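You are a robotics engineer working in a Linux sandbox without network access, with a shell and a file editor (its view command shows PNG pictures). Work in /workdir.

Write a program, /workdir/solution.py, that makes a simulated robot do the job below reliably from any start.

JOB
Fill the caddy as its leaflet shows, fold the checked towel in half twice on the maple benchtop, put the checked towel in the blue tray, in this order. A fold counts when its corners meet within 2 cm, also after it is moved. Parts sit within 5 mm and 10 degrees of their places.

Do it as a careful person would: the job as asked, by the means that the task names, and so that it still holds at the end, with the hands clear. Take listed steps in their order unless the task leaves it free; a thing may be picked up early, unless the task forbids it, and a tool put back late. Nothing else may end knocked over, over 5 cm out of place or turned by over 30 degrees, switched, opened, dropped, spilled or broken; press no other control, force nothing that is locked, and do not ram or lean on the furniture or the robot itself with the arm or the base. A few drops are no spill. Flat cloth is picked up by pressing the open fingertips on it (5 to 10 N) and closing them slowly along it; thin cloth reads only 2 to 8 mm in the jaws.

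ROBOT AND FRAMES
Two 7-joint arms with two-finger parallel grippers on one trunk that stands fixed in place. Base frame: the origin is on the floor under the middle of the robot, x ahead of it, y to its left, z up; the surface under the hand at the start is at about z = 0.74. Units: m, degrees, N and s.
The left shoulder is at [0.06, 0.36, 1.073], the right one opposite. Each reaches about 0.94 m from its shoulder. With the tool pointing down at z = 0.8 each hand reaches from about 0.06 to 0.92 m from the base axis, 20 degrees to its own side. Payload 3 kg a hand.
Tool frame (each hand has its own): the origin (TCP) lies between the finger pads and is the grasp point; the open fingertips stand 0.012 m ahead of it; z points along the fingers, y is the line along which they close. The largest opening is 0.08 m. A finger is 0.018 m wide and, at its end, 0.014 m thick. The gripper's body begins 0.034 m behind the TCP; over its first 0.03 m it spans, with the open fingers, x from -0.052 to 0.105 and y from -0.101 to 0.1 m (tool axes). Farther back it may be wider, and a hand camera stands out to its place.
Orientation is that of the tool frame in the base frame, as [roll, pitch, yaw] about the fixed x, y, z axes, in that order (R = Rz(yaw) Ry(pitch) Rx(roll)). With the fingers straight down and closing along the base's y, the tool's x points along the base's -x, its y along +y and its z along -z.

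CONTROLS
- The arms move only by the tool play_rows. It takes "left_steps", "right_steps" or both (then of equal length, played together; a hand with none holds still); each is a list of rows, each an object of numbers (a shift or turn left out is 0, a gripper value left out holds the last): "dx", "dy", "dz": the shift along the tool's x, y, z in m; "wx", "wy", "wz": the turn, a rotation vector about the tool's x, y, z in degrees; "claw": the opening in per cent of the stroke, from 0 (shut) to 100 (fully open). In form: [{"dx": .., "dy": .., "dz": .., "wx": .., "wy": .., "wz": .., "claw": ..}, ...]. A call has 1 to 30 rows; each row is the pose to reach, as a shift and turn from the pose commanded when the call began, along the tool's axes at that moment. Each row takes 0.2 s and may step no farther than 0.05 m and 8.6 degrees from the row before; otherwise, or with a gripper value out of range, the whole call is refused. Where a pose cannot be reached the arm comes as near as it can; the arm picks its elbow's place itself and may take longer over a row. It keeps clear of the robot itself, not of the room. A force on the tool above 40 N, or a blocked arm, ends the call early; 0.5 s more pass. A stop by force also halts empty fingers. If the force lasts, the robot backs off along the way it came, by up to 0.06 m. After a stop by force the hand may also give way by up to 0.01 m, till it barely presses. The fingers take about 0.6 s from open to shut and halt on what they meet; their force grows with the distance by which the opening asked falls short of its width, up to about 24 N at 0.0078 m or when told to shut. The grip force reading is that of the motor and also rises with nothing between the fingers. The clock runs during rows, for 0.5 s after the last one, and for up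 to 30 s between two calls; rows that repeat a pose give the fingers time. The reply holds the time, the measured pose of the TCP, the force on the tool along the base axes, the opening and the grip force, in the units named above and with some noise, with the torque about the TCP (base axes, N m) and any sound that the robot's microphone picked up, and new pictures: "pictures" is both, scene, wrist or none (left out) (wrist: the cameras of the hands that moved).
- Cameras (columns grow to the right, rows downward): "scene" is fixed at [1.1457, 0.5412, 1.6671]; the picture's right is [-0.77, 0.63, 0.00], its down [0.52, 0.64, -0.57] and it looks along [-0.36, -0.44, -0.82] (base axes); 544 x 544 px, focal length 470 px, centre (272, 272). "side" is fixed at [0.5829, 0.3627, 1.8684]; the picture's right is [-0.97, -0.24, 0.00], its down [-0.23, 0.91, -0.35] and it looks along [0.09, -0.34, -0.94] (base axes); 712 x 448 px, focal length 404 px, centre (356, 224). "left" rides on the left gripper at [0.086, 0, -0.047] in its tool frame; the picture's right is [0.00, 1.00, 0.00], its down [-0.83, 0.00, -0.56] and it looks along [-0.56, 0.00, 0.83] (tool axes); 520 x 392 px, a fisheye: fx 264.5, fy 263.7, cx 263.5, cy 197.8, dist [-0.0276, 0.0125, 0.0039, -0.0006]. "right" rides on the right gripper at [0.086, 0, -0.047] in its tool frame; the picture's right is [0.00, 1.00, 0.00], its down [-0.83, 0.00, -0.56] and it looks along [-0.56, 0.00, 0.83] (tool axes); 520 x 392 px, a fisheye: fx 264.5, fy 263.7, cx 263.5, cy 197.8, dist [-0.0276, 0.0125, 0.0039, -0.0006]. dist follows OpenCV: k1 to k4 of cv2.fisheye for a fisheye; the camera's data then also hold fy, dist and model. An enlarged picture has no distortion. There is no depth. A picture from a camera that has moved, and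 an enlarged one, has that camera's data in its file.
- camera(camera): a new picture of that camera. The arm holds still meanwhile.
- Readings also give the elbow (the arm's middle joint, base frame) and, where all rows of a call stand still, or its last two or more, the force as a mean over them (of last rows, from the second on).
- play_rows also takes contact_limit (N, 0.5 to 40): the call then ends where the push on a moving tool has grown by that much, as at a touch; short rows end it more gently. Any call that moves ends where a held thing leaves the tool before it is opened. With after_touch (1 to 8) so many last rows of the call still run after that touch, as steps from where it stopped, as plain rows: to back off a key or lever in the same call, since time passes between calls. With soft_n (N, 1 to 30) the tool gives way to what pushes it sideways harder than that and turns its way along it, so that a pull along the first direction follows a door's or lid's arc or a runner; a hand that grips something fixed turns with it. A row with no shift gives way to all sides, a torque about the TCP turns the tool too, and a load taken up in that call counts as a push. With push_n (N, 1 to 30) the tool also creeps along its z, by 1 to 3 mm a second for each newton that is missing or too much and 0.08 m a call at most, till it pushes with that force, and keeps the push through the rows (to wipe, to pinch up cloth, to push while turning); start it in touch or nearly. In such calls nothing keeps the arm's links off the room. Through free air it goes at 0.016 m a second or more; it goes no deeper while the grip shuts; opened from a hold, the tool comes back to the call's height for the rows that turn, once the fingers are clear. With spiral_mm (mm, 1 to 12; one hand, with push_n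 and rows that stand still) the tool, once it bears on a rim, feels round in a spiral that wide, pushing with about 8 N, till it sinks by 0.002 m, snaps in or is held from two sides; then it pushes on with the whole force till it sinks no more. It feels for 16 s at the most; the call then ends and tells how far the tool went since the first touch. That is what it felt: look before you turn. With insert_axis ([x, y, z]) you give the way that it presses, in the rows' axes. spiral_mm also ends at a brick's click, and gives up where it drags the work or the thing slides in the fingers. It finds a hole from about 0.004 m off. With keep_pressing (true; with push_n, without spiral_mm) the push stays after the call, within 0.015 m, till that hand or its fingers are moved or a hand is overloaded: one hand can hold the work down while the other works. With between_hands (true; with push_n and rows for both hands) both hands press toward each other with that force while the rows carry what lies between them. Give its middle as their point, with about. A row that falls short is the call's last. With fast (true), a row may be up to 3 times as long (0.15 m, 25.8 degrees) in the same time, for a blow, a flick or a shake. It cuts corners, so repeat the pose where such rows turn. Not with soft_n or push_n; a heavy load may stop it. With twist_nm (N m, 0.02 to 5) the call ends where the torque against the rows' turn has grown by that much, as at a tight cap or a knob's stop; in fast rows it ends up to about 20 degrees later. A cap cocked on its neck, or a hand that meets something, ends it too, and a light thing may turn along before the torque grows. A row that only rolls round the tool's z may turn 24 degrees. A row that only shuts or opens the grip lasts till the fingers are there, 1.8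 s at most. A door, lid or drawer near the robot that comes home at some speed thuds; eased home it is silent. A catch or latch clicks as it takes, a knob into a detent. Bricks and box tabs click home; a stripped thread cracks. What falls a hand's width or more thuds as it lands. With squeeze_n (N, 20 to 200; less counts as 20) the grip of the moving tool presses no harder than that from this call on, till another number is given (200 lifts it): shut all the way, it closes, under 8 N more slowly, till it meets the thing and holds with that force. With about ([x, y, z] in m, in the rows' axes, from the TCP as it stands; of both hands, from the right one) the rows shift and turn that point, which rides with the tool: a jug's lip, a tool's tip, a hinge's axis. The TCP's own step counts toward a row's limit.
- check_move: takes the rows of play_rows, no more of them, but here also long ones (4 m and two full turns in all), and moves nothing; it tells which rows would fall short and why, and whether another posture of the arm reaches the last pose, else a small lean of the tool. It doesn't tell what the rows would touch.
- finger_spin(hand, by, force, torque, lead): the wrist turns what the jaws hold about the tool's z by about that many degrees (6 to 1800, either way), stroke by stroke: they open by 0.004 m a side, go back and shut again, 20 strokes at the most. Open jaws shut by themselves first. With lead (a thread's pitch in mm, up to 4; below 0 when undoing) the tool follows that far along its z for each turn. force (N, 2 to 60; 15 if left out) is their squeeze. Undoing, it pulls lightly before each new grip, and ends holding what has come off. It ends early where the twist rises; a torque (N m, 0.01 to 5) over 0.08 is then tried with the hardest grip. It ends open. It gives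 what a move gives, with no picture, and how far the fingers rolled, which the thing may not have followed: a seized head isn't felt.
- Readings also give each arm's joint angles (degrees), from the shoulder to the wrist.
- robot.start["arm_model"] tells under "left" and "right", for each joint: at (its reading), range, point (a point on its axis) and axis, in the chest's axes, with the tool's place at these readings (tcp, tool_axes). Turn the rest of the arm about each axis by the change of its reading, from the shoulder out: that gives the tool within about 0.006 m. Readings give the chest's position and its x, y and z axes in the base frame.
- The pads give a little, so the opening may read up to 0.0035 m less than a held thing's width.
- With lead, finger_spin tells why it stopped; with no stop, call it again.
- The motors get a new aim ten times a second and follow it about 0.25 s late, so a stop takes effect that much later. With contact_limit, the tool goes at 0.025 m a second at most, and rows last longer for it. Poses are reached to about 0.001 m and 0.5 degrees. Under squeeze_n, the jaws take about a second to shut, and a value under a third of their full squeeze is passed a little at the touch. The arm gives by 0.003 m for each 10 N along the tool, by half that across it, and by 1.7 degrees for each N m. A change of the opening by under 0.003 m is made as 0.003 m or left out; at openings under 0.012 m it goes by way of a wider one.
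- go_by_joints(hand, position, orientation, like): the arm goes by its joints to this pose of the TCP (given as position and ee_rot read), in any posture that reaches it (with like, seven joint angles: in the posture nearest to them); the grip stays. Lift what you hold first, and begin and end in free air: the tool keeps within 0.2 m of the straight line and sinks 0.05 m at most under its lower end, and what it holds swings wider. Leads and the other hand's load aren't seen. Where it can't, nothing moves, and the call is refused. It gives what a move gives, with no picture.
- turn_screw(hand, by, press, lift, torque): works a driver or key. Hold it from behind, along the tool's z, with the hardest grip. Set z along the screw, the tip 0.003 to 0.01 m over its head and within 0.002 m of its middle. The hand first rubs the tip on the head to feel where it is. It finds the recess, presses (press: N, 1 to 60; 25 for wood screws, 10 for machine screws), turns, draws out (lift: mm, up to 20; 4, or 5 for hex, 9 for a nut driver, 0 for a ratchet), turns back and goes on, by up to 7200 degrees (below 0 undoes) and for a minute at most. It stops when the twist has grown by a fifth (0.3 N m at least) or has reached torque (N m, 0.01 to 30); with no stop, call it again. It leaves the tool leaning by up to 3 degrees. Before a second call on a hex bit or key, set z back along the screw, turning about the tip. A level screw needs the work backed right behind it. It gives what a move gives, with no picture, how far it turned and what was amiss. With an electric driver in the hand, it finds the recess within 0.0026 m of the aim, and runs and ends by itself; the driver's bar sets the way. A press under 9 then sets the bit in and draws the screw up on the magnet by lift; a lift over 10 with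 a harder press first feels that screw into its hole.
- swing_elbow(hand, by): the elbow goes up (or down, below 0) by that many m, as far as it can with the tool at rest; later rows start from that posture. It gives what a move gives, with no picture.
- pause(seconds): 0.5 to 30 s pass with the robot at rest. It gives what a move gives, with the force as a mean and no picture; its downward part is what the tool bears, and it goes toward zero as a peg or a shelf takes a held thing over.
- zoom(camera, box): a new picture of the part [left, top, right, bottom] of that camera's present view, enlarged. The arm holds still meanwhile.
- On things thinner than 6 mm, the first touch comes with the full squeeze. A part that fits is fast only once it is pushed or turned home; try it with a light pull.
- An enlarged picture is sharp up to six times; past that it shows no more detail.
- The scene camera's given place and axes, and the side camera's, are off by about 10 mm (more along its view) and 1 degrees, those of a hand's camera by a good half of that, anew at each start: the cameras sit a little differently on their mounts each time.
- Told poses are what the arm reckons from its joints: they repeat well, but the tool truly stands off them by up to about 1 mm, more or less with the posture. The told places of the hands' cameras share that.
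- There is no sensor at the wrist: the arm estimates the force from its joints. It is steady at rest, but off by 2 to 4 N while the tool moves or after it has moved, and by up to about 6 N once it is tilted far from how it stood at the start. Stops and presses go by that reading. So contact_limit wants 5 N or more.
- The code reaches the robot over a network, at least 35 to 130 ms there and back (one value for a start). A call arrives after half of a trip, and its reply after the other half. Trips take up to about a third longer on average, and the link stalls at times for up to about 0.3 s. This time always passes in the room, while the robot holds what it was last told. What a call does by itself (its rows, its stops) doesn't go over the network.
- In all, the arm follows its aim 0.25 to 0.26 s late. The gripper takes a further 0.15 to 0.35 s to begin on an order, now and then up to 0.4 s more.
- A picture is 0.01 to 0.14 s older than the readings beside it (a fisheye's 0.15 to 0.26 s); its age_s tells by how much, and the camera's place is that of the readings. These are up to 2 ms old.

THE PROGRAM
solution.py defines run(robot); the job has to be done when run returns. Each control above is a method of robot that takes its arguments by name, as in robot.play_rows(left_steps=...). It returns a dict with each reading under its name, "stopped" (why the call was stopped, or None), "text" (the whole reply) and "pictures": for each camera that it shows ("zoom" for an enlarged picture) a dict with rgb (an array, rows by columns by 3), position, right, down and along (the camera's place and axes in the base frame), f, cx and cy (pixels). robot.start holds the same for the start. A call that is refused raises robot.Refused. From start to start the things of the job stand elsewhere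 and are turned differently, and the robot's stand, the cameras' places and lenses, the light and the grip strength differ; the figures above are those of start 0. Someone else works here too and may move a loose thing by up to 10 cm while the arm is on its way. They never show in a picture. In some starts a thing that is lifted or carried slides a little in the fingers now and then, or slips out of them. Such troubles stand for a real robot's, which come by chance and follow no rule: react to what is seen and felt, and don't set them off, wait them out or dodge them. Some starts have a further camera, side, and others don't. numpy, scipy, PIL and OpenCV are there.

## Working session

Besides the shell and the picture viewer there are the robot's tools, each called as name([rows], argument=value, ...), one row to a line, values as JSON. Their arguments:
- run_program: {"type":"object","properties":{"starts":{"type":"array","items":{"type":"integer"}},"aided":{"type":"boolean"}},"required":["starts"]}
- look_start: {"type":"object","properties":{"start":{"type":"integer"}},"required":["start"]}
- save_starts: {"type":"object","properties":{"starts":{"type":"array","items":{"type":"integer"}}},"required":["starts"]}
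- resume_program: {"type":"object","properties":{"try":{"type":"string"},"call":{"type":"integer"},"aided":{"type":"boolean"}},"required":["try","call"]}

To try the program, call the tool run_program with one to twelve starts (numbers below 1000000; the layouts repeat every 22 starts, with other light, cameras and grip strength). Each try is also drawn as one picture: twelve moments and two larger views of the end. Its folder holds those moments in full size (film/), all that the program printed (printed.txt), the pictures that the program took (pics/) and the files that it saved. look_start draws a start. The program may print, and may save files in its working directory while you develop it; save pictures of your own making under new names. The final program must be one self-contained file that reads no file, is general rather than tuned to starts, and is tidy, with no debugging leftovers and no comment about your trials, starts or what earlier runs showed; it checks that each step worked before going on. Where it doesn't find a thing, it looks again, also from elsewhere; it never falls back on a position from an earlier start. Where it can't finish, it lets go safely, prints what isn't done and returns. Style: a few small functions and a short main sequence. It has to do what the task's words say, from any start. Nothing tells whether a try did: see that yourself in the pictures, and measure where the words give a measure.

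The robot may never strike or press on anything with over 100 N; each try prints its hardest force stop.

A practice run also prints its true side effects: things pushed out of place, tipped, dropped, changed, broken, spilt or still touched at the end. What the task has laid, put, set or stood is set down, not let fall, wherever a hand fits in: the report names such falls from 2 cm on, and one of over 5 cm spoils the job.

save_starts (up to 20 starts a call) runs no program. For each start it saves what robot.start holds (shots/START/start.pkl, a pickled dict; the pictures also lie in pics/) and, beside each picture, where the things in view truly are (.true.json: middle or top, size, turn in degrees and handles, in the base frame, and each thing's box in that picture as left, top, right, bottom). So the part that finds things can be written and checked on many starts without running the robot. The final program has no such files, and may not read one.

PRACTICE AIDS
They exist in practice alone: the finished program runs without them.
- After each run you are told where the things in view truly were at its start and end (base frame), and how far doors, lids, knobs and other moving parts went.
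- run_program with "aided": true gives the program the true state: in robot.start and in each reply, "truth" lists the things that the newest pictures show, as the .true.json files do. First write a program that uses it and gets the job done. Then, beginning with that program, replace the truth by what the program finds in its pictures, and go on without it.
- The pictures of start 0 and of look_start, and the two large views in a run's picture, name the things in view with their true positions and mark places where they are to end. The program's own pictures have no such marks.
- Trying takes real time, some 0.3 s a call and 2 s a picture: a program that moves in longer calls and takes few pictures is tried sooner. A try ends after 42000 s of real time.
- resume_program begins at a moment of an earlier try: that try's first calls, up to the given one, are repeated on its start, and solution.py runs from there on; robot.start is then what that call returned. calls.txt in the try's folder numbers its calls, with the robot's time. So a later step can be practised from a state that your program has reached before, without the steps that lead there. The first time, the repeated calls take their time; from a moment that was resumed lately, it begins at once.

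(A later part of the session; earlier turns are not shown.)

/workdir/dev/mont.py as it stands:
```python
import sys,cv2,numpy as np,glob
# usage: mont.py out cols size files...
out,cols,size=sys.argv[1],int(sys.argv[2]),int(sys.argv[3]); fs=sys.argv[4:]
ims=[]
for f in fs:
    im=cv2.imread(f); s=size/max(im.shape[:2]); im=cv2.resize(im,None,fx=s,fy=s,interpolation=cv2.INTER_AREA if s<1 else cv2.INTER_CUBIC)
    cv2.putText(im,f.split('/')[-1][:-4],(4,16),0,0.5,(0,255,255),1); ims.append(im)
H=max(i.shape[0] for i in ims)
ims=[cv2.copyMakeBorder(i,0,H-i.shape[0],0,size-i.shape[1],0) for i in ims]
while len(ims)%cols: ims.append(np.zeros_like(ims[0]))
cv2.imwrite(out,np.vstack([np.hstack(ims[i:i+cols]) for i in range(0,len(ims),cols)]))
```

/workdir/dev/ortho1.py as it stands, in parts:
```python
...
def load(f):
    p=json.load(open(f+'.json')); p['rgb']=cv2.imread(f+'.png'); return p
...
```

View /workdir/view/z.png

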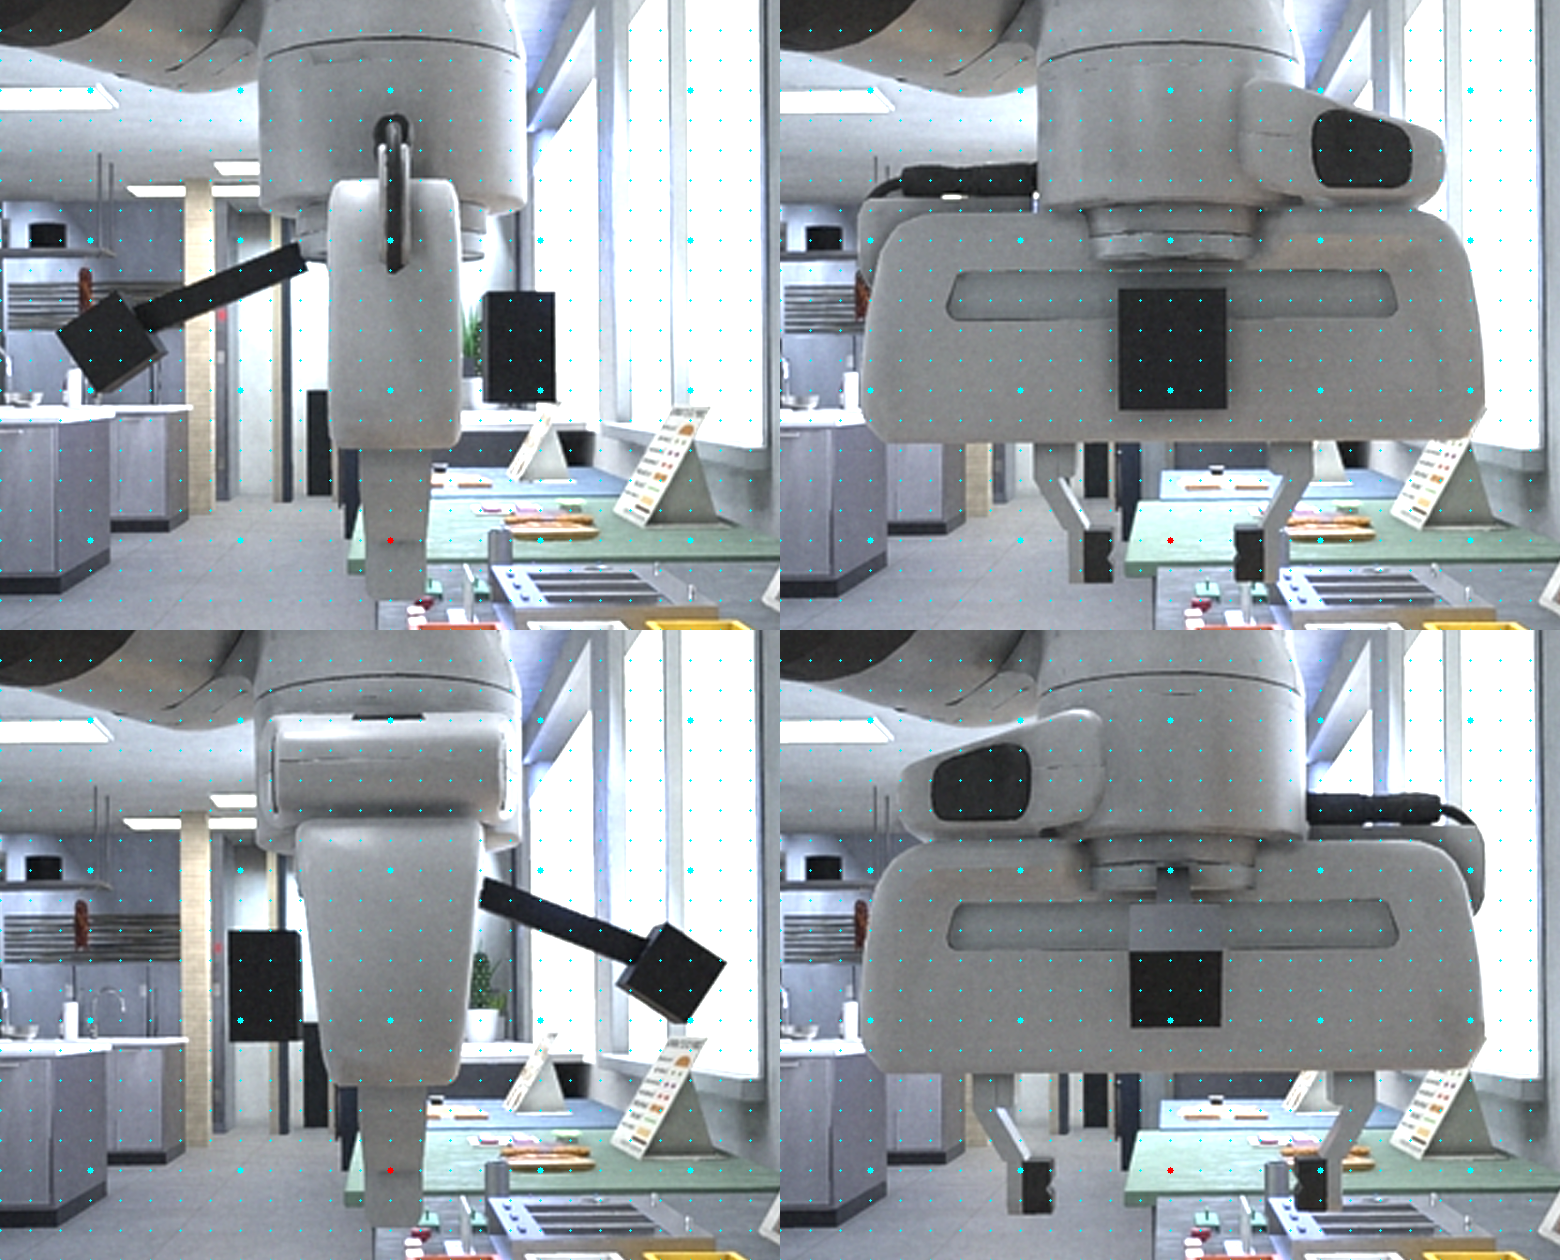

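```bash
cd /workdir
cat > dev/base.py <<'E'
import numpy as np, cv2, pickle, time
from scipy.spatial.transform import Rotation as Rot
TABLE=0.74
SIDE={'left':1,'right':-1}
def rotation(pose):
    pose=np.asarray(pose,float)
    return Rot.from_euler('ZYX',pose[...,3:]+[180,0,180],degrees=True)
def turn(a):
    c,s=np.cos(np.radians(a)),np.sin(np.radians(a)); return np.array([[c,-s],[s,c]])
class Bot:
    def __init__(s,robot): s.robot=robot; s.r=robot.start; s.T={}; s.note(robot.start)
    def note(s,r):
        tr=r.get('truth') or []
        for t in (tr['things'] if isinstance(tr,dict) else tr): s.T[t['name']]=t
    def pose(s,h):
        ro,pi,ya=s.r[h+'_ee_rot']; low=-180-45*SIDE[h]
        return np.r_[s.r[h+'_position'],(ya-180-low)%360+low,pi,ro%360-180]
    def call(s,name,**k):
        r=getattr(s.robot,name)(**k)
        if 'left_position' in r: s.r=r
        if r.get('stopped'): print('   stopped:',r['stopped'])
        s.note(r)
        return r
    def rows(s,h,path,claws):
        p0=s.pose(h); back=rotation(p0).inv(); out=[]
        for p,c in zip(path,claws):
            row=dict(zip(('dx','dy','dz','wx','wy','wz'),map(float,np.r_[back.apply(p[:3]-p0[:3]),(back*rotation(p)).as_rotvec(degrees=True)])))
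            if c is not None: row['claw']=float(c/0.08*100)
            out.append(row)
        return out
    def go(s,goals,step=0.04,claw=None,hold=0,**k):
        legs={h:np.vstack([s.pose(h),g]) for h,g in goals.items()}
        n=np.max([np.maximum(np.linalg.norm(np.diff(w[:,:3],axis=0),axis=1)/step,np.abs(np.diff(w[:,3:],axis=0)).sum(1)/7.5) for w in legs.values()],0)
        ts=np.concatenate([i+np.arange(1,m+1)/m for i,m in enumerate(np.maximum(np.ceil(n),1))]+[[len(n)]*hold])
        paths={h:np.array([np.interp(ts,np.arange(len(w)),c) for c in w.T]).T for h,w in legs.items()}
        for i in range(0,len(ts),30):
            r=s.call('play_rows',**{h+'_steps':s.rows(h,p[i:i+30],[claw]*30) for h,p in paths.items()},**k)
            if r['stopped']: break
        return r
    def grip(s,hs,w,**k):
        return s.call('play_rows',**{h+'_steps':[{'claw':w/0.08*100}]*2 for h in hs.split()},**k)
    def show(s,tag,*hs):
        for h in hs: print(tag,'t',s.r['t'],h,s.pose(h).round(4).tolist(),'F',s.r[h+'_contact_force'],'w',s.r[h+'_gripper_width'],s.r[h+'_grip_force'],'q4,7',s.r[h+'_joint angles'][3::3])
    def towel(s,tag='',cam='scene',box=None):
        s.T.pop('checked towel',0)
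        r=s.call('zoom',camera=cam,box=box) if box else s.call('camera',camera=cam)
        t=s.T.get('checked towel')
        if t:
            print(tag,'towel',t['own_corners'],t['lies_open'],t['top_z'],{k:v for k,v in t.items() if k not in('own_corners','lies_open','top_z','name','box','corners','centre')}); return np.array(t['own_corners'])
def up(p,dz): return np.asarray(p,float)+[0,0,dz,0,0,0]
def stretch(h,poses):
    poses=np.atleast_2d(poses); z=rotation(poses).apply([0,0,1])
    d=poses[:,:3]-0.207*z-[0.06,0.36*SIDE[h],1.073]
    a=(d*z).sum(1)
    return np.hypot(a,np.linalg.norm(d-a[:,None]*z,axis=1)-0.088)
E
cat > dev/plan1.py <<'E'
def block(x,y,z,n=(3,3,3)):
    return np.stack(np.meshgrid(*[np.linspace(*r,k) for r,k in zip((x,y,z),n)]),-1).reshape(-1,3)
def hand_points(w):
    f=np.array([[x,s*(w/2+t),z] for s in(-1,1) for x in(-.01,0,.01) for t,z in((0,.012),(.014,.012),(.014,-.004),(.02,-.013),(.026,-.022),(.026,-.034))])
    return np.vstack([f,block((-.019,.019),(-.1,.1),(-.034,-.034),(3,17,1)),block((-.024,.024),(-.1,.1),(-.07,-.07),(2,11,1)),
        block((-.055,-.03),(-.018,.018),(-.046,-.083),(2,3,2)),[[x,y,z] for y in(-.014,0,.014) for x,z in((.098,-.049),(.077,-.062),(.111,-.07))]])
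PARTS={'mustard':dict(name='wholegrain mustard pot',size=(.054,.054,.076),round=True,seat=(-.0896,.030,.006)),
 'tin':dict(name='cayenne tin',size=(.03,.043,.078),round=False,seat=(-.0255,.030,.006)),
 'starch':dict(name='cornstarch shaker',size=(.049,.049,.086),round=True,seat=(.0366,.030,.006)),
 'salt':dict(name='small salt shaker',size=(.034,.034,.068),round=True,seat=(.1005,.030,.006)),
 'tbsp':dict(name='tablespoon scoop',size=(.09,.037,.02),round=False,seat=(-.0638,-.040,.008)),
 'tsp':dict(name='teaspoon scoop',size=(.079,.026,.016),round=False,seat=(.0628,-.040,.008))}
def clearance(pts,solids):
    gap=pts[...,2]-TABLE+0.01
    for (x,y,yaw),(a,b,h),rnd in solids:
        q=(pts[...,:2]-[x,y])@turn(yaw)
        if rnd: d=np.linalg.norm(q,axis=-1)-a/2
        else: d=(np.abs(q)-[a/2,b/2]).max(-1)
        gap=np.minimum(gap,np.maximum(d,pts[...,2]-TABLE-h))
    return gap.min(-1)
def score(poses,w,solids):
    pts=np.einsum('nij,kj->nki',rotation(poses).as_matrix(),hand_points(w))+poses[:,None,:3]
    gap=clearance(pts,solids)
    reach=0.717-stretch('right',poses)
    spin=poses[:,3]-np.degrees(np.arctan2(poses[:,1]+.36,poses[:,0]-.06))
    return np.where((spin>-105)&(spin<195),np.minimum(np.minimum(gap,reach*0.8),0.012),-1)
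def seat_of(caddy,k):
    return np.r_[caddy[:2]+turn(caddy[2])@PARTS[k]['seat'][:2],caddy[2]]
def plan(k,where,caddy,done):
    P=PARTS[k]; a,b,h=P['size']; at=where[k]; seat=seat_of(caddy,k)
    solids=[(where[j],PARTS[j]['size'],PARTS[j]['round']) for j in where if j!=k and j not in done]
    solids+=[(seat_of(caddy,j),np.add(PARTS[j]['size'],[0,0,PARTS[j]['seat'][2]]),PARTS[j]['round']) for j in done]
    solids+=[(np.r_[caddy[:2]+turn(caddy[2])@[0,.03],caddy[2]],(.26,.076,.026),False),(caddy,(.26,.136,.012),False)]
    if k in('tbsp','tsp'):
        w=0.012; opts=[(np.array([u,0]),h+0.004,[yaw],0,roll*s) for u in (0.005,0.015,0.025) for yaw,s in((180,-1),(0,1)) for roll in (10,15,20,25)]
    else:
        w=a; opts=[(np.zeros(2),h-0.009,np.arange(0,360,10) if P['round'] else [90,270],p,0) for p in range(-35,36,5)]
    best=None
    for off,z,yaws,pitch,roll in opts:
        ends=[]
        for (x,y,yaw),dz,op in((at,0,w+0.016),(seat,P['seat'][2],w+0.008)):
            xy=np.array([x,y])+turn(yaw)@off
            poses=np.array([[*xy,TABLE+z+dz,(yaw+t+135)%360-135,pitch,roll] for t in yaws])
            ends.append((poses,score(poses,op,solids)))
        (A,sa),(B,sb)=ends
        tot=np.minimum(sa[:,None],sb[None])+0.1*(sa[:,None]+sb[None])-1e-5*np.abs(A[:,None,3]-B[None,:,3])-4e-5*(abs(pitch)+abs(roll))-5e-6*np.abs(A[:,None,3])
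        if not P['round']: tot=np.where(np.eye(len(A))>0,tot,-9)
        i,j=np.unravel_index(tot.argmax(),tot.shape)
        if best is None or tot[i,j]>best[0]: best=(tot[i,j],A[i],B[j],w,sa[i],sb[j])
    return best
def truth_state(T):
    f=lambda n:np.r_[T[n]['centre'][:2],T[n]['yaw']]
    return {k:f(P['name']) for k,P in PARTS.items()},f('seasoning caddy')
E
cat dev/base.py dev/plan1.py > /tmp/t.py; cat >> /tmp/t.py <<'E'
import json,glob
for i in range(22):
    T={t['name']:t for f in glob.glob(f'shots/{i}/pics/*.true.json') for t in json.load(open(f))['things']}
    where,caddy=truth_state(T); done=[]; o=[]
    for k in PARTS:
        t0=time.time(); _,A,B,w,sa,sb=plan(k,where,caddy,done); done.append(k)
        o.append(f'{k} {A[3]:.0f}>{B[3]:.0f} p{A[4]:.0f} r{A[5]:.0f} {sa*1e3:.0f},{sb*1e3:.0f}')
    print(i,' | '.join(o))
E
time python3 /tmp/t.py
```

```text
0 mustard -36>-26 p20 r0 12,12 | tin 42>-6 p10 r0 12,4 | starch 53>54 p20 r0 12,12 | salt 48>54 p25 r0 12,12 | tbsp -74>-96 p0 r10 12,-9 | tsp -74>-96 p0 r10 12,-10
1 mustard -32>-25 p15 r0 12,12 | tin 24>5 p10 r0 12,4 | starch -50>-55 p20 r0 12,12 | salt 63>65 p30 r0 12,12 | tbsp -76>-85 p0 r10 12,-9 | tsp -85>-85 p0 r10 12,-10
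2 mustard 45>43 p15 r0 12,12 | tin 35>3 p10 r0 12,4 | starch -57>-57 p20 r0 12,12 | salt 53>53 p25 r0 12,11 | tbsp 80>93 p0 r-10 12,-9 | tsp 84>93 p0 r-10 12,-10
3 mustard -14>-10 p5 r0 12,12 | tin 44>10 p5 r0 12,4 | starch -50>-50 p15 r0 12,12 | salt 56>60 p35 r0 12,10 | tbsp 88>100 p0 r-10 12,-9 | tsp 62>100 p0 r-10 12,-10
4 mustard -7>-6 p20 r0 12,12 | tin 28>-6 p10 r0 12,4 | starch 51>54 p10 r0 12,12 | salt 49>54 p5 r0 12,12 | tbsp 87>84 p0 r-10 12,-9 | tsp 85>84 p0 r-10 12,-10
5 mustard 16>19 p15 r0 12,12 | tin -10>9 p10 r0 12,4 | starch -44>-51 p25 r0 12,12 | salt 59>59 p35 r0 12,10 | tbsp 76>99 p0 r-10 12,-9 | tsp -73>-81 p0 r10 10,-10
6 mustard -45>-13 p20 r0 12,12 | tin 1>-13 p10 r0 12,4 | starch 42>47 p10 r0 12,12 | salt 41>47 p5 r0 12,12 | tbsp 84>77 p0 r-10 12,-9 | tsp 90>77 p0 r-10 12,-10
7 mustard -25>-27 p10 r0 12,12 | tin 11>3 p5 r0 12,4 | starch -52>-57 p15 r0 12,12 | salt 67>63 p30 r0 12,12 | tbsp 81>93 p0 r-10 12,-9 | tsp 73>93 p0 r-10 12,-10
8 mustard 0>-2 p5 r0 12,12 | tin -15>8 p5 r0 12,4 | starch -53>-52 p15 r0 12,12 | salt 55>58 p30 r0 12,10 | tbsp 89>98 p0 r-10 12,-9 | tsp 95>98 p0 r-10 12,-10
9 mustard 3>-1 p15 r0 12,12 | tin 14>-1 p5 r0 12,4 | starch 58>59 p15 r0 12,12 | salt 42>49 p15 r0 12,12 | tbsp -84>-91 p0 r10 12,-9 | tsp -78>-91 p0 r10 12,-10
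10 mustard -23>-19 p20 r0 12,12 | tin 39>-9 p10 r0 12,4 | starch 48>51 p20 r0 12,12 | salt 40>41 p15 r0 12,12 | tbsp -79>-99 p0 r10 12,-9 | tsp -57>-99 p0 r10 12,-10
11 mustard -25>-22 p15 r0 12,12 | tin -2>8 p10 r0 12,4 | starch -47>-52 p25 r0 12,12 | salt 52>58 p35 r0 12,9 | tbsp -68>-82 p0 r10 12,-9 | tsp 62>98 p0 r-10 12,-10
12 mustard 45>26 p10 r0 12,12 | tin 25>6 p5 r0 12,4 | starch -50>-54 p20 r0 12,12 | salt 53>56 p25 r0 12,11 | tbsp 89>96 p0 r-10 12,-9 | tsp 64>96 p0 r-10 12,-10
13 mustard -6>0 p10 r0 12,12 | tin 41>10 p10 r0 12,4 | starch -45>-50 p25 r0 12,12 | salt 39>50 p35 r0 12,5 | tbsp 90>100 p0 r-10 12,-9 | tsp -61>-80 p0 r10 12,-10
14 mustard 54>52 p10 r0 12,12 | tin 0>12 p5 r0 12,4 | starch -47>-48 p20 r0 12,12 | salt 47>52 p35 r0 12,5 | tbsp 79>102 p0 r-10 12,-9 | tsp 59>102 p0 r-10 12,-10
15 mustard 1>4 p15 r0 12,12 | tin 5>4 p5 r0 12,4 | starch -54>-56 p15 r0 12,12 | salt 47>54 p15 r0 12,12 | tbsp -79>-86 p0 r10 12,-9 | tsp 68>94 p0 r-10 12,-10
16 mustard 24>25 p10 r0 12,12 | tin -8>15 p10 r0 12,4 | starch -39>-45 p25 r0 12,12 | salt 39>45 p30 r0 12,2 | tbsp 87>105 p0 r-10 12,-9 | tsp -72>-75 p0 r10 12,-12
17 mustard -1>5 p10 r0 12,12 | tin 24>5 p10 r0 12,4 | starch -52>-55 p20 r0 12,12 | salt 52>55 p30 r0 12,10 | tbsp -55>-85 p0 r10 12,-9 | tsp -76>-85 p0 r10 12,-10
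18 mustard -29>-32 p15 r0 12,12 | tin 31>-2 p5 r0 12,4 | starch 51>58 p5 r0 12,12 | salt 53>58 p5 r0 12,12 | tbsp 85>88 p0 r-10 12,-9 | tsp 67>88 p0 r-10 12,-10
19 mustard 0>-3 p20 r0 12,12 | tin 11>-3 p10 r0 12,4 | starch 51>57 p20 r0 12,12 | salt 41>47 p15 r0 12,12 | tbsp 76>87 p0 r-10 12,-9 | tsp 88>87 p0 r-10 12,-10
20 mustard 1>-3 p25 r0 12,12 | tin 21>-13 p10 r0 12,4 | starch 43>47 p10 r0 12,12 | salt 40>47 p5 r0 12,12 | tbsp 87>77 p0 r-10 12,-9 | tsp 66>77 p0 r-10 12,-10
21 mustard 28>31 p30 r0 12,12 | tin 20>-19 p15 r0 12,3 | starch 35>41 p10 r0 12,12 | salt 35>41 p5 r0 12,12 | tbsp 73>71 p0 r-10 12,-10 | tsp 89>71 p0 r-10 12,-10
real	0m5.681s
user	0m5.730s
sys	0m0.060s
```

```bash
cd /workdir; sed -i 's/for yaw,s in((180,-1),(0,1))/for yaw,s in((180,1),(0,-1))/' dev/plan1.py; (cat dev/base.py dev/plan1.py; sed -n '/^import json,glob/,$p' /tmp/t.py) > /tmp/t2.py; python3 /tmp/t2.py | cut -d'|' -f5,6
cat > dev/e3.py <<'E'
def fill(b):
    h='right'; done=[]
    b.go({h:[[0.68,-0.28,1.0,0,0,0]]})
    for k,P in PARTS.items():
        b.call('camera',camera='right')
        where,caddy=truth_state(b.T)
        _,A,B,w,sa,sb=plan(k,where,caddy,done)
        print(k,where[k],A.round(3),B.round(3),sa,sb)
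        b.go({h:[up(A,0.11)]},claw=min(w+0.016,0.08))
        b.call('camera',camera='right')
        where2,caddy=truth_state(b.T)
        if np.abs(where2[k]-where[k])[:2].max()>0.002:
            print('MOVED',where2[k]); where=where2
            _,A,B,w,sa,sb=plan(k,where,caddy,done)
            b.go({h:[up(A,0.11)]},claw=min(w+0.016,0.08))
        b.go({h:[up(A,0.02)]},step=0.03)
        b.go({h:[A]},step=0.01)
        b.grip(h,0); b.show(' grip',h)
        lift=0.10
        b.go({h:[up(A,lift),up(B,lift-0.006)]},step=0.025)
        b.go({h:[up(B,0.03)]},step=0.02)
        b.go({h:[up(B,0.026 if w>0.02 else 0.012)]},step=0.02)
        b.call('camera',camera='right'); b.show(' over',h); print('  ',b.T[P['name']],seat_of(caddy,k))
        b.go({h:[up(B,-0.005)]},step=0.004,contact_limit=6); b.show(' in',h)
        b.grip(h,w+0.008)
        b.go({h:[up(b.pose(h),0.10)]},step=0.02)
        b.call('camera',camera='right'); t=b.T[P['name']]; print('  ',t,seat_of(truth_state(b.T)[1],k))
        done.append(k)
    b.go({h:[[0.65,-0.3,1.0,0,0,0]]})
def run(robot):
    b=Bot(robot); t0=time.time()
    fill(b); b.call('camera',camera='scene')
    print(time.time()-t0)
E
cat dev/base.py dev/plan1.py dev/e3.py > solution.py
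```

```text
 tbsp -74>-96 p0 r-20 12,1 | tsp -74>-96 p0 r-10 12,-1
 tbsp -76>-85 p0 r-20 12,1 | tsp -85>-85 p0 r-10 12,-1
 tbsp 80>93 p0 r20 12,1 | tsp 84>93 p0 r10 12,-1
 tbsp 88>100 p0 r20 12,1 | tsp 62>100 p0 r10 12,-1
 tbsp 87>84 p0 r20 12,1 | tsp 85>84 p0 r10 12,-1
 tbsp 76>99 p0 r20 12,1 | tsp -73>-81 p0 r-10 12,-1
 tbsp 84>77 p0 r20 12,1 | tsp 90>77 p0 r10 12,-1
 tbsp 81>93 p0 r20 12,1 | tsp 73>93 p0 r10 12,-1
 tbsp 89>98 p0 r20 12,1 | tsp 95>98 p0 r10 12,-1
 tbsp -84>-91 p0 r-20 12,1 | tsp -78>-91 p0 r-10 12,-1
 tbsp -79>-99 p0 r-20 12,1 | tsp -57>-99 p0 r-10 12,-1
 tbsp -68>-82 p0 r-20 12,1 | tsp 62>98 p0 r10 12,-1
 tbsp 89>96 p0 r20 12,1 | tsp 64>96 p0 r10 12,-1
 tbsp 90>100 p0 r20 12,1 | tsp -61>-80 p0 r-10 12,-1
 tbsp 79>102 p0 r20 12,1 | tsp 59>102 p0 r10 12,-1
 tbsp -79>-86 p0 r-20 12,1 | tsp 68>94 p0 r10 12,-1
 tbsp 87>105 p0 r20 12,1 | tsp -72>-75 p0 r-10 12,-1
 tbsp -55>-85 p0 r-20 12,1 | tsp -76>-85 p0 r-10 12,-1
 tbsp 85>88 p0 r20 12,1 | tsp 67>88 p0 r10 12,-1
 tbsp 76>87 p0 r20 12,1 | tsp 88>87 p0 r10 12,-1
 tbsp 87>77 p0 r20 12,1 | tsp 66>77 p0 r10 12,-1
 tbsp 73>71 p0 r20 12,1 | tsp 89>71 p0 r10 12,-1
```

run_program(starts=[0], aided=true)

```text
start 0: the program ran to its end; ended at 117 s after 87 calls; force stops 0; side effects: none; picture: runs/006_start0/film.png
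truly, at the start (base frame, m): seasoning caddy middle [0.854, -0.351, 0.753], turned -96.0 degrees; wholegrain mustard pot middle [0.711, -0.284, 0.778], turned -96.0 degrees; cayenne tin middle [0.701, -0.11, 0.779], turned -48.0 degrees; cornstarch shaker middle [0.715, -0.362, 0.783], turned -67.0 degrees; small salt shaker middle [0.79, -0.112, 0.774], turned -52.0 degrees; tablespoon scoop middle [0.592, -0.322, 0.75], turned -74.0 degrees; teaspoon scoop middle [0.576, -0.168, 0.748], turned -74.0 degrees; checked towel middle [0.767, 0.066, 0.745], its own corners [[0.588, 0.21, 0.744], [0.809, 0.107, 0.763], [0.916, -0.11, 0.741], [0.9, 0.207, 0.741]], 65% lying open; maple benchtop top [0.93, 0.0, 0.74], turned -90.0 degrees; linen tray top [0.786, 0.396, 0.744], turned -85.0 degrees; blue tray middle [0.786, 0.396, 0.75], turned -85.0 degrees
truly, at the end (base frame, m): seasoning caddy middle [0.854, -0.351, 0.753], turned -96.0 degrees; wholegrain mustard pot middle [0.891, -0.264, 0.784], turned -88.0 degrees; cayenne tin middle [0.887, -0.328, 0.785], turned -95.0 degrees; cornstarch shaker middle [0.882, -0.389, 0.789], turned -65.0 degrees; small salt shaker middle [0.875, -0.454, 0.78], turned -45.0 degrees; tablespoon scoop middle [0.542, -0.371, 0.75], turned -48.0 degrees; teaspoon scoop middle [0.81, -0.409, 0.754], turned -95.0 degrees; checked towel middle [0.767, 0.066, 0.745], its own corners [[0.588, 0.21, 0.744], [0.809, 0.107, 0.763], [0.916, -0.11, 0.741], [0.9, 0.207, 0.741]], 65% lying open; maple benchtop top [0.93, 0.0, 0.74], turned -90.0 degrees; linen tray top [0.786, 0.396, 0.744], turned -85.0 degrees; blue tray middle [0.786, 0.396, 0.75], turned -85.0 degrees
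the force on the tool changed by as much as was asked; the commanded pose now lies on the row's line, as far along as the tool got
 in t 73.2 right [0.8753, -0.4539, 0.808, 55.0, 25.1, 0.0] F [-0.7, 0.9, -1.7] w 0.0297 23.8 q4,7 [52.3, -71.8]
   {'name': 'small salt shaker', 'centre': [0.875, -0.454, 0.78], 'size': [0.034, 0.034, 0.068], 'yaw': -45.0, 'tilt': 0, 'foot_top_z': [0.746, 0.814]} [  0.87512669  -0.45373224 -95.        ]
tbsp [  0.592  -0.322 -74.   ] [  0.593  -0.327   0.764 -74.      0.    -20.   ] [  0.819  -0.289   0.772 -95.      0.    -20.   ] 0.012 0.0005152051107531024
 grip t 85.7 right [0.5938, -0.3269, 0.7643, -73.9, -0.1, -19.9] F [0.4, -0.1, 0.8] w 0.0112 24.3 q4,7 [135.8, 42.9]
   stopped: stopped in row 5 (right hand): the held thing left the tool; the commanded pose is now the measured one
 over t 91.0 right [0.8198, -0.2894, 0.7838, -95.1, -0.2, -20.2] F [0.0, 1.7, 3.0] w 0.0 18.6 q4,7 [86.2, 87.7]
   {'name': 'tablespoon scoop', 'centre': [0.542, -0.371, 0.75], 'size': [0.09, 0.037, 0.02], 'yaw': -48.0, 'tilt': 0, 'foot_top_z': [0.74, 0.76]} [  0.81971275  -0.28395655 -95.        ]
 in t 92.8 right [0.819, -0.2885, 0.7682, -95.1, -0.1, -20.2] F [-0.3, 2.1, 1.7] w 0.0 19.1 q4,7 [85.3, 87.7]
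   {'name': 'tablespoon scoop', 'centre': [0.542, -0.371, 0.75], 'size': [0.09, 0.037, 0.02], 'yaw': -48.0, 'tilt': 0, 'foot_top_z': [0.74, 0.76]} [  0.81971275  -0.28395655 -95.        ]
tsp [  0.576  -0.168 -74.   ] [  0.583  -0.192   0.76  -74.      0.    -10.   ] [  0.806  -0.435   0.768 -95.      0.    -10.   ] 0.012 -0.001324716990467309
 grip t 102.0 right [0.5835, -0.1922, 0.7606, -73.9, 0.1, -10.1] F [0.3, 0.0, 0.2] w 0.0116 24.2 q4,7 [130.0, 73.4]
 over t 108.5 right [0.8064, -0.435, 0.7797, -95.2, -0.2, -9.9] F [-0.3, 0.1, -0.1] w 0.0112 23.6 q4,7 [81.6, 75.4]
   {'name': 'teaspoon scoop', 'centre': [0.81, -0.409, 0.767], 'size': [0.079, 0.026, 0.016], 'yaw': -95.0, 'tilt': 0, 'foot_top_z': [0.759, 0.776]} [  0.80867883  -0.4100748  -95.        ]
   stopped: stopped in row 5 (right hand): the force on the tool changed by as much as was asked; the commanded pose now lies on the row's line, as far along as the tool got
 in t 110.5 right [0.807, -0.4347, 0.7678, -94.9, 0.3, -9.8] F [-1.3, 0.7, 1.4] w 0.0112 23.7 q4,7 [80.6, 75.5]
   {'name': 'teaspoon scoop', 'centre': [0.81, -0.409, 0.754], 'size': [0.079, 0.026, 0.016], 'yaw': -95.0, 'tilt': 0, 'foot_top_z': [0.746, 0.762]} [  0.80765474  -0.40927484 -96.        ]
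89.47784662246704
```

```bash
cd /workdir; cut -c1-200 runs/006_start0/printed.txt | head -32; sed -n 56,72p runs/006_start0/calls.txt | tr '\n' ';'; ls runs/006_start0/pics/*right.png runs/006_start0/film| tr '\n' ' '; python3 dev/mont.py view/z.png 4 450 $(ls runs/006_start0/pics/*right.png | tail -12)
```

```text
mustard [  0.711  -0.284 -96.   ] [  0.711  -0.284   0.807 -36.     20.      0.   ] [  0.893  -0.265   0.813 -26.     20.      0.   ] 0.012 0.012
 grip t 8.3 right [0.7114, -0.2848, 0.807, -36.4, 20.1, 0.1] F [0.3, 1.0, 0.2] w 0.0525 23.7 q4,7 [112.1, 65.2]
 over t 13.7 right [0.8933, -0.2653, 0.8391, -25.9, 20.0, -0.1] F [1.1, -0.7, -1.8] w 0.0521 23.7 q4,7 [54.7, 41.3]
   {'name': 'wholegrain mustard pot', 'centre': [0.893, -0.264, 0.81], 'size': [0.054, 0.054, 0.076], 'yaw': -87.0, 'tilt': 1, 'foot_top_z': [0.771, 0.848]} [  0.89320141  -0.26502669 -96.        ]
   stopped: stopped in row 8 (right hand): the force on the tool changed by as much as was asked; the commanded pose now lies on the row's line, as far along as the tool got
 in t 16.1 right [0.8928, -0.2648, 0.8136, -26.2, 19.9, 0.4] F [-1.9, 0.7, -1.5] w 0.0521 23.7 q4,7 [52.1, 42.2]
   {'name': 'wholegrain mustard pot', 'centre': [0.891, -0.264, 0.784], 'size': [0.054, 0.054, 0.076], 'yaw': -88.0, 'tilt': 0, 'foot_top_z': [0.746, 0.822]} [  0.891695    -0.26435563 -95.        ]
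tin [  0.701  -0.11  -48.   ] [ 0.701 -0.11   0.809 42.    10.     0.   ] [ 0.886 -0.328  0.815 -5.    10.     0.   ] 0.012 0.004066019012489333
 grip t 26.5 right [0.7013, -0.1101, 0.8084, 42.0, 9.8, 0.2] F [0.2, -0.6, 0.1] w 0.0304 23.4 q4,7 [101.2, -13.8]
 over t 32.9 right [0.8865, -0.3282, 0.8411, -5.0, 10.2, 0.1] F [-0.7, 1.1, -0.5] w 0.0304 24.2 q4,7 [49.1, 9.4]
   {'name': 'cayenne tin', 'centre': [0.887, -0.328, 0.811], 'size': [0.03, 0.043, 0.078], 'yaw': -95.0, 'tilt': 1, 'foot_top_z': [0.772, 0.851]} [  0.88610831  -0.32821171 -95.        ]
   stopped: stopped in row 8 (right hand): the force on the tool changed by as much as was asked; the commanded pose now lies on the row's line, as far along as the tool got
 in t 35.3 right [0.8863, -0.3277, 0.8144, -5.0, 9.8, -0.2] F [1.1, 0.1, -0.7] w 0.0304 24.0 q4,7 [46.5, 9.2]
   {'name': 'cayenne tin', 'centre': [0.887, -0.328, 0.785], 'size': [0.03, 0.043, 0.078], 'yaw': -95.0, 'tilt': 0, 'foot_top_z': [0.746, 0.824]} [  0.88610831  -0.32821171 -95.        ]
starch [  0.715  -0.362 -67.   ] [ 0.715 -0.362  0.817 53.    20.     0.   ] [ 0.881 -0.39   0.823 55.    20.     0.   ] 0.012 0.012
 grip t 46.0 right [0.7144, -0.3622, 0.8165, 52.8, 20.0, -0.1] F [-0.4, -0.2, -0.2] w 0.0482 24.0 q4,7 [111.3, -63.8]
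 over t 51.3 right [0.8803, -0.3896, 0.8486, 55.4, 19.7, 0.0] F [-0.3, 1.3, 1.3] w 0.0482 24.6 q4,7 [53.5, -62.9]
   {'name': 'cornstarch shaker', 'centre': [0.88, -0.389, 0.815], 'size': [0.049, 0.049, 0.086], 'yaw': -64.0, 'tilt': 0, 'foot_top_z': [0.772, 0.859]} [  0.88069594  -0.3900754  -95.        ]
 in t 53.6 right [0.8813, -0.39, 0.8224, 54.9, 20.2, 0.0] F [-0.6, 0.4, 4.9] w 0.0482 23.7 q4,7 [52.0, -63.3]
   {'name': 'cornstarch shaker', 'centre': [0.882, -0.389, 0.789], 'size': [0.049, 0.049, 0.086], 'yaw': -65.0, 'tilt': 0, 'foot_top_z': [0.746, 0.832]} [  0.88069594  -0.3900754  -95.        ]
salt [  0.79   -0.112 -52.   ] [ 0.79  -0.112  0.799 48.    25.     0.   ] [ 0.875 -0.454  0.805 55.    25.     0.   ] 0.012 0.011979981208938284
 grip t 64.0 right [0.7901, -0.1113, 0.7985, 47.9, 24.6, 0.0] F [-0.7, 1.0, -0.6] w 0.0297 24.0 q4,7 [86.2, -35.2]
 over t 70.7 right [0.876, -0.4537, 0.8318, 55.0, 25.0, 0.0] F [-2.3, 0.4, 1.7] w 0.0297 23.1 q4,7 [53.7, -70.9]
   {'name': 'small salt shaker', 'centre': [0.876, -0.454, 0.804], 'size': [0.034, 0.034, 0.068], 'yaw': -45.0, 'tilt': 0, 'foot_top_z': [0.77, 0.838]} [  0.87512669  -0.45373224 -95.        ]
   stopped: stopped in row 8 (right hand): the force on the tool changed by as much as was asked; the commanded pose now lies on the row's line, as far along as the tool got
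 in t 73.2 right [0.8753, -0.4539, 0.808, 55.0, 25.1, 0.0] F [-0.7, 0.9, -1.7] w 0.0297 23.8 q4,7 [52.3, -71.8]
   {'name': 'small salt shaker', 'centre': [0.875, -0.454, 0.78], 'size': [0.034, 0.034, 0.068], 'yaw': -45.0, 'tilt': 0, 'foot_top_z': [0.746, 0.814]} [  0.87512669  -0.45373224 -95.        ]
tbsp [  0.592  -0.322 -74.   ] [  0.593  -0.327   0.764 -74.      0.    -20.   ] [  0.819  -0.289   0.772 -95.      0.    -20.   ] 0.012 0.0005152051107531024
 grip t 85.7 right [0.5938, -0.3269, 0.7643, -73.9, -0.1, -19.9] F [0.4, -0.1, 0.8] w 0.0112 24.3 q4,7 [135.8, 42.9]
   stopped: stopped in row 5 (right hand): the held thing left the tool; the commanded pose is now the measured one
 over t 91.0 right [0.8198, -0.2894, 0.7838, -95.1, -0.2, -20.2] F [0.0, 1.7, 3.0] w 0.0 18.6 q4,7 [86.2, 87.7]
   {'name': 'tablespoon scoop', 'centre': [0.542, -0.371, 0.75], 'size': [0.09, 0.037, 0.02], 'yaw': -48.0, 'tilt': 0, 'foot_top_z': [0.74, 0.76]} [  0.81971275  -0.28395655 -95.        ]
56 76.2 s play_rows;57 76.3 s camera;58 76.4 s camera;59 81.8 s play_rows;60 81.9 s camera;61 83.3 s play_rows;62 84.3 s play_rows;63 85.7 s play_rows;64 87.3 s play_rows;65 90.1 s play_rows;66 91.0 s play_rows;67 91.2 s camera;68 92.8 s play_rows;69 94.1 s play_rows;70 95.7 s play_rows;71 95.8 s camera;72 95.9 s camera;runs/006_start0/pics/000_right.png runs/006_start0/pics/002_right.png runs/006_start0/pics/004_right.png runs/006_start0/pics/013_right.png runs/006_start0/pics/018_right.png runs/006_start0/pics/019_right.png runs/006_start0/pics/021_right.png runs/006_start0/pics/030_right.png runs/006_start0/pics/035_right.png runs/006_start0/pics/036_right.png runs/006_start0/pics/038_right.png runs/006_start0/pics/047_right.png runs/006_start0/pics/052_right.png runs/006_start0/pics/053_right.png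 runs/006_start0/pics/055_right.png runs/006_start0/pics/064_right.png runs/006_start0/pics/069_right.png runs/006_start0/pics/070_right.png runs/006_start0/pics/073_right.png runs/006_start0/pics/081_right.png runs/006_start0/pics/086_right.png runs/006_start0/pics/087_right.png runs/006_start0/pics/090_right.png runs/006_start0/pics/098_right.png runs/006_start0/pics/103_right.png  runs/006_start0/film: 00_0s.png 01_11s.png 02_24s.png 03_31s.png 04_43s.png 05_55s.png 06_69s.png 07_82s.png 08_93s.png 09_98s.png 10_112s.png 11_117s.png 
```

View /workdir/view/z.png

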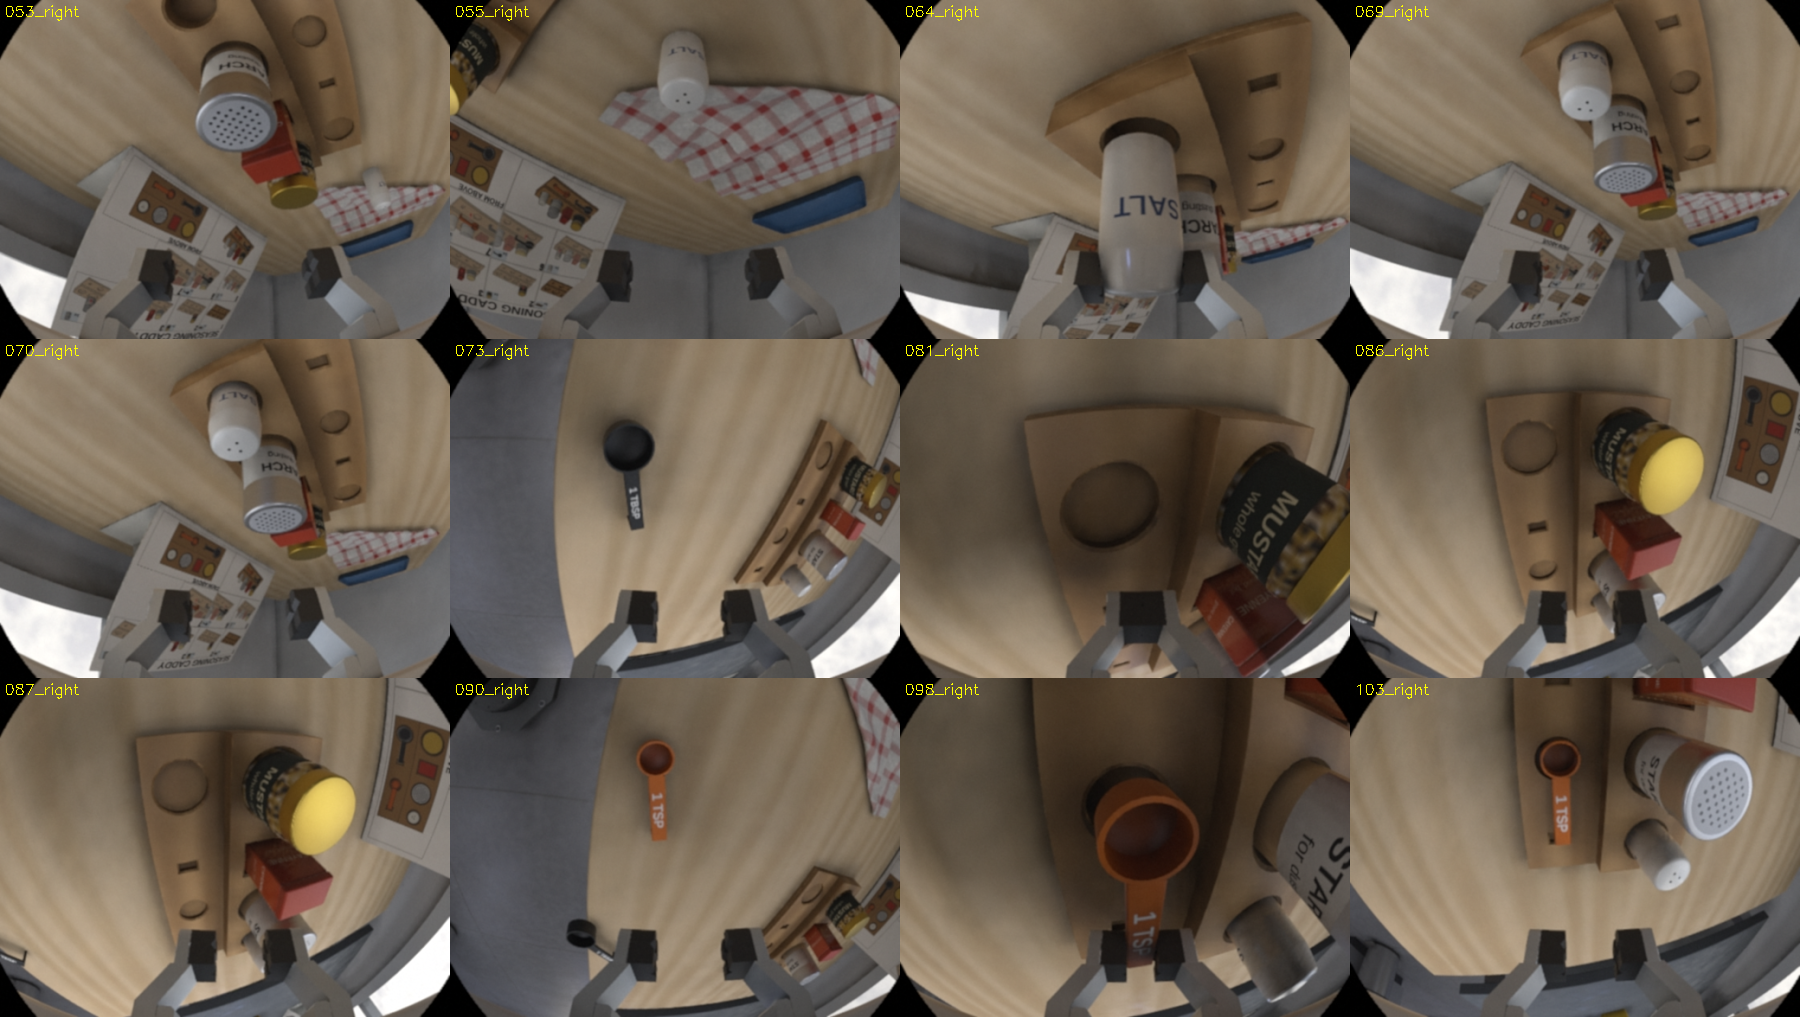

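```bash
cd /workdir
cat > dev/cloth0.py <<'E'
BOX=[120,180,400,460]
def pinch(b,poses,w,force=7,n=8,quiet=False):
    b.go({h:[up(p,0.06)] for h,p in poses.items()},claw=w)
    for h,p in poses.items():
        b.go({h:[up(p,0.012)]},step=0.02)
        b.go({h:[up(p,-0.008)]},step=0.004,contact_limit=5)
        if not quiet: b.show(' touch',h)
        b.call('play_rows',push_n=force,**{h+'_steps':[{'claw':w/0.08*100}]*3+[{'claw':w/0.08*100*(1-(i+1)/n)} for i in range(n)]+[{'claw':0}]*3})
        b.show(' pinched',h)
E
cat > dev/e4.py <<'E'
def run(robot):
    b=Bot(robot); t0=time.time()
    b.go({'left':[[0.55,0.4,1.0,0,0,0]]})
    b.towel('0','scene',BOX)
    P=np.array([0.795,0.085,0.757,40,10,0])
    b.go({'right':[up(P,0.15)]})
    pinch(b,{'right':P},0.03)
    b.towel('1','scene',BOX); b.call('camera',camera='right')
    b.go({'right':[up(P,0.05)]},step=0.015); b.show('up','right')
    b.towel('2','scene',BOX); b.call('camera',camera='right')
    b.go({'right':[[0.7,-0.0,0.90,40,0,0]]},step=0.02); b.show('up','right')
    b.towel('3','scene',BOX)
    b.go({'right':[[0.61,-0.10,0.80,40,0,0],[0.59,-0.12,0.765,40,0,0]]},step=0.02); b.show('up','right')
    b.towel('4','scene',BOX)
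    b.grip('right',0.05)
    b.go({'right':[[0.55,-0.2,0.95,40,0,0]]},step=0.03)
    b.towel('5','scene',BOX)
    print(time.time()-t0,b.r['t'])
E
cat dev/base.py dev/cloth0.py dev/e4.py > solution.py
```

```text
(no output)
```

resume_program(try="006_start0", call=87, aided=true)

```text
start 0: the program crashed; ended at 126 s after 7 calls; force stops 0; side effects: none; picture: runs/007_start0/film.png
truly, at the start (base frame, m): seasoning caddy middle [0.854, -0.351, 0.753], turned -96.0 degrees; wholegrain mustard pot middle [0.711, -0.284, 0.778], turned -96.0 degrees; cayenne tin middle [0.701, -0.11, 0.779], turned -48.0 degrees; cornstarch shaker middle [0.715, -0.362, 0.783], turned -67.0 degrees; small salt shaker middle [0.79, -0.112, 0.774], turned -52.0 degrees; tablespoon scoop middle [0.592, -0.322, 0.75], turned -74.0 degrees; teaspoon scoop middle [0.576, -0.168, 0.748], turned -74.0 degrees; checked towel middle [0.767, 0.066, 0.745], its own corners [[0.588, 0.21, 0.744], [0.809, 0.107, 0.763], [0.916, -0.11, 0.741], [0.9, 0.207, 0.741]], 65% lying open; maple benchtop top [0.93, 0.0, 0.74], turned -90.0 degrees; linen tray top [0.786, 0.396, 0.744], turned -85.0 degrees; blue tray middle [0.786, 0.396, 0.75], turned -85.0 degrees
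truly, at the end (base frame, m): seasoning caddy middle [0.854, -0.351, 0.753], turned -96.0 degrees; wholegrain mustard pot middle [0.891, -0.264, 0.784], turned -88.0 degrees; cayenne tin middle [0.887, -0.328, 0.785], turned -95.0 degrees; cornstarch shaker middle [0.882, -0.389, 0.789], turned -65.0 degrees; small salt shaker middle [0.875, -0.454, 0.78], turned -45.0 degrees; tablespoon scoop middle [0.542, -0.371, 0.75], turned -48.0 degrees; teaspoon scoop middle [0.81, -0.409, 0.754], turned -95.0 degrees; checked towel middle [0.767, 0.066, 0.745], its own corners [[0.588, 0.21, 0.744], [0.809, 0.107, 0.763], [0.916, -0.11, 0.741], [0.9, 0.207, 0.741]], 65% lying open; maple benchtop top [0.93, 0.0, 0.74], turned -90.0 degrees; linen tray top [0.786, 0.396, 0.744], turned -85.0 degrees; blue tray middle [0.786, 0.396, 0.75], turned -85.0 degrees; seasoning leaflet middle [1.156, -0.165, 0.873], turned -93.0 degrees
0 towel [[0.588, 0.21, 0.744], [0.809, 0.107, 0.763], [0.916, -0.11, 0.741], [0.9, 0.207, 0.741]] 0.65 0.763 {}
Traceback (most recent call last):
  File "solution.py", line 71, in run
    pinch(b,{'right':P},0.03)
    ~~~~~^^^^^^^^^^^^^^^^^^^^
  File "solution.py", line 61, in pinch
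    b.go({h:[up(p,-0.008)]},step=0.004,contact_limit=5)
    ~~~~^^^^^^^^^^^^^^^^^^^^^^^^^^^^^^^^^^^^^^^^^^^^^^^
  File "solution.py", line 37, in go
    r=s.call('play_rows',**{h+'_steps':s.rows(h,p[i:i+30],[claw]*30) for h,p in paths.items()},**k)
  File "solution.py", line 19, in call
    r=getattr(s.robot,name)(**k)
Refused: row 1 steps farther than a row can; nothing moved
```

```bash
cd /workdir; tail -8 runs/007_start0/calls.txt; ls runs/007_start0/film runs/007_start0/pics | tr '\n' ' '; python3 dev/mont.py view/z.png 3 450 $(ls runs/007_start0/film/*.png | tail -3)
```

```text
86 116.9 s play_rows
87 117.0 s camera
88 118.8 s play_rows
89 119.0 s zoom
90 122.0 s play_rows
91 123.3 s play_rows
92 124.3 s play_rows
93 126.1 s play_rows
runs/007_start0/film: 00_0s.png 01_11s.png 02_24s.png 03_37s.png 04_49s.png 05_61s.png 06_69s.png 07_82s.png 08_93s.png 09_106s.png 10_117s.png 11_126s.png  runs/007_start0/pics: 106_scene.json 106_scene.png 108_zoom.json 108_zoom.png 
```

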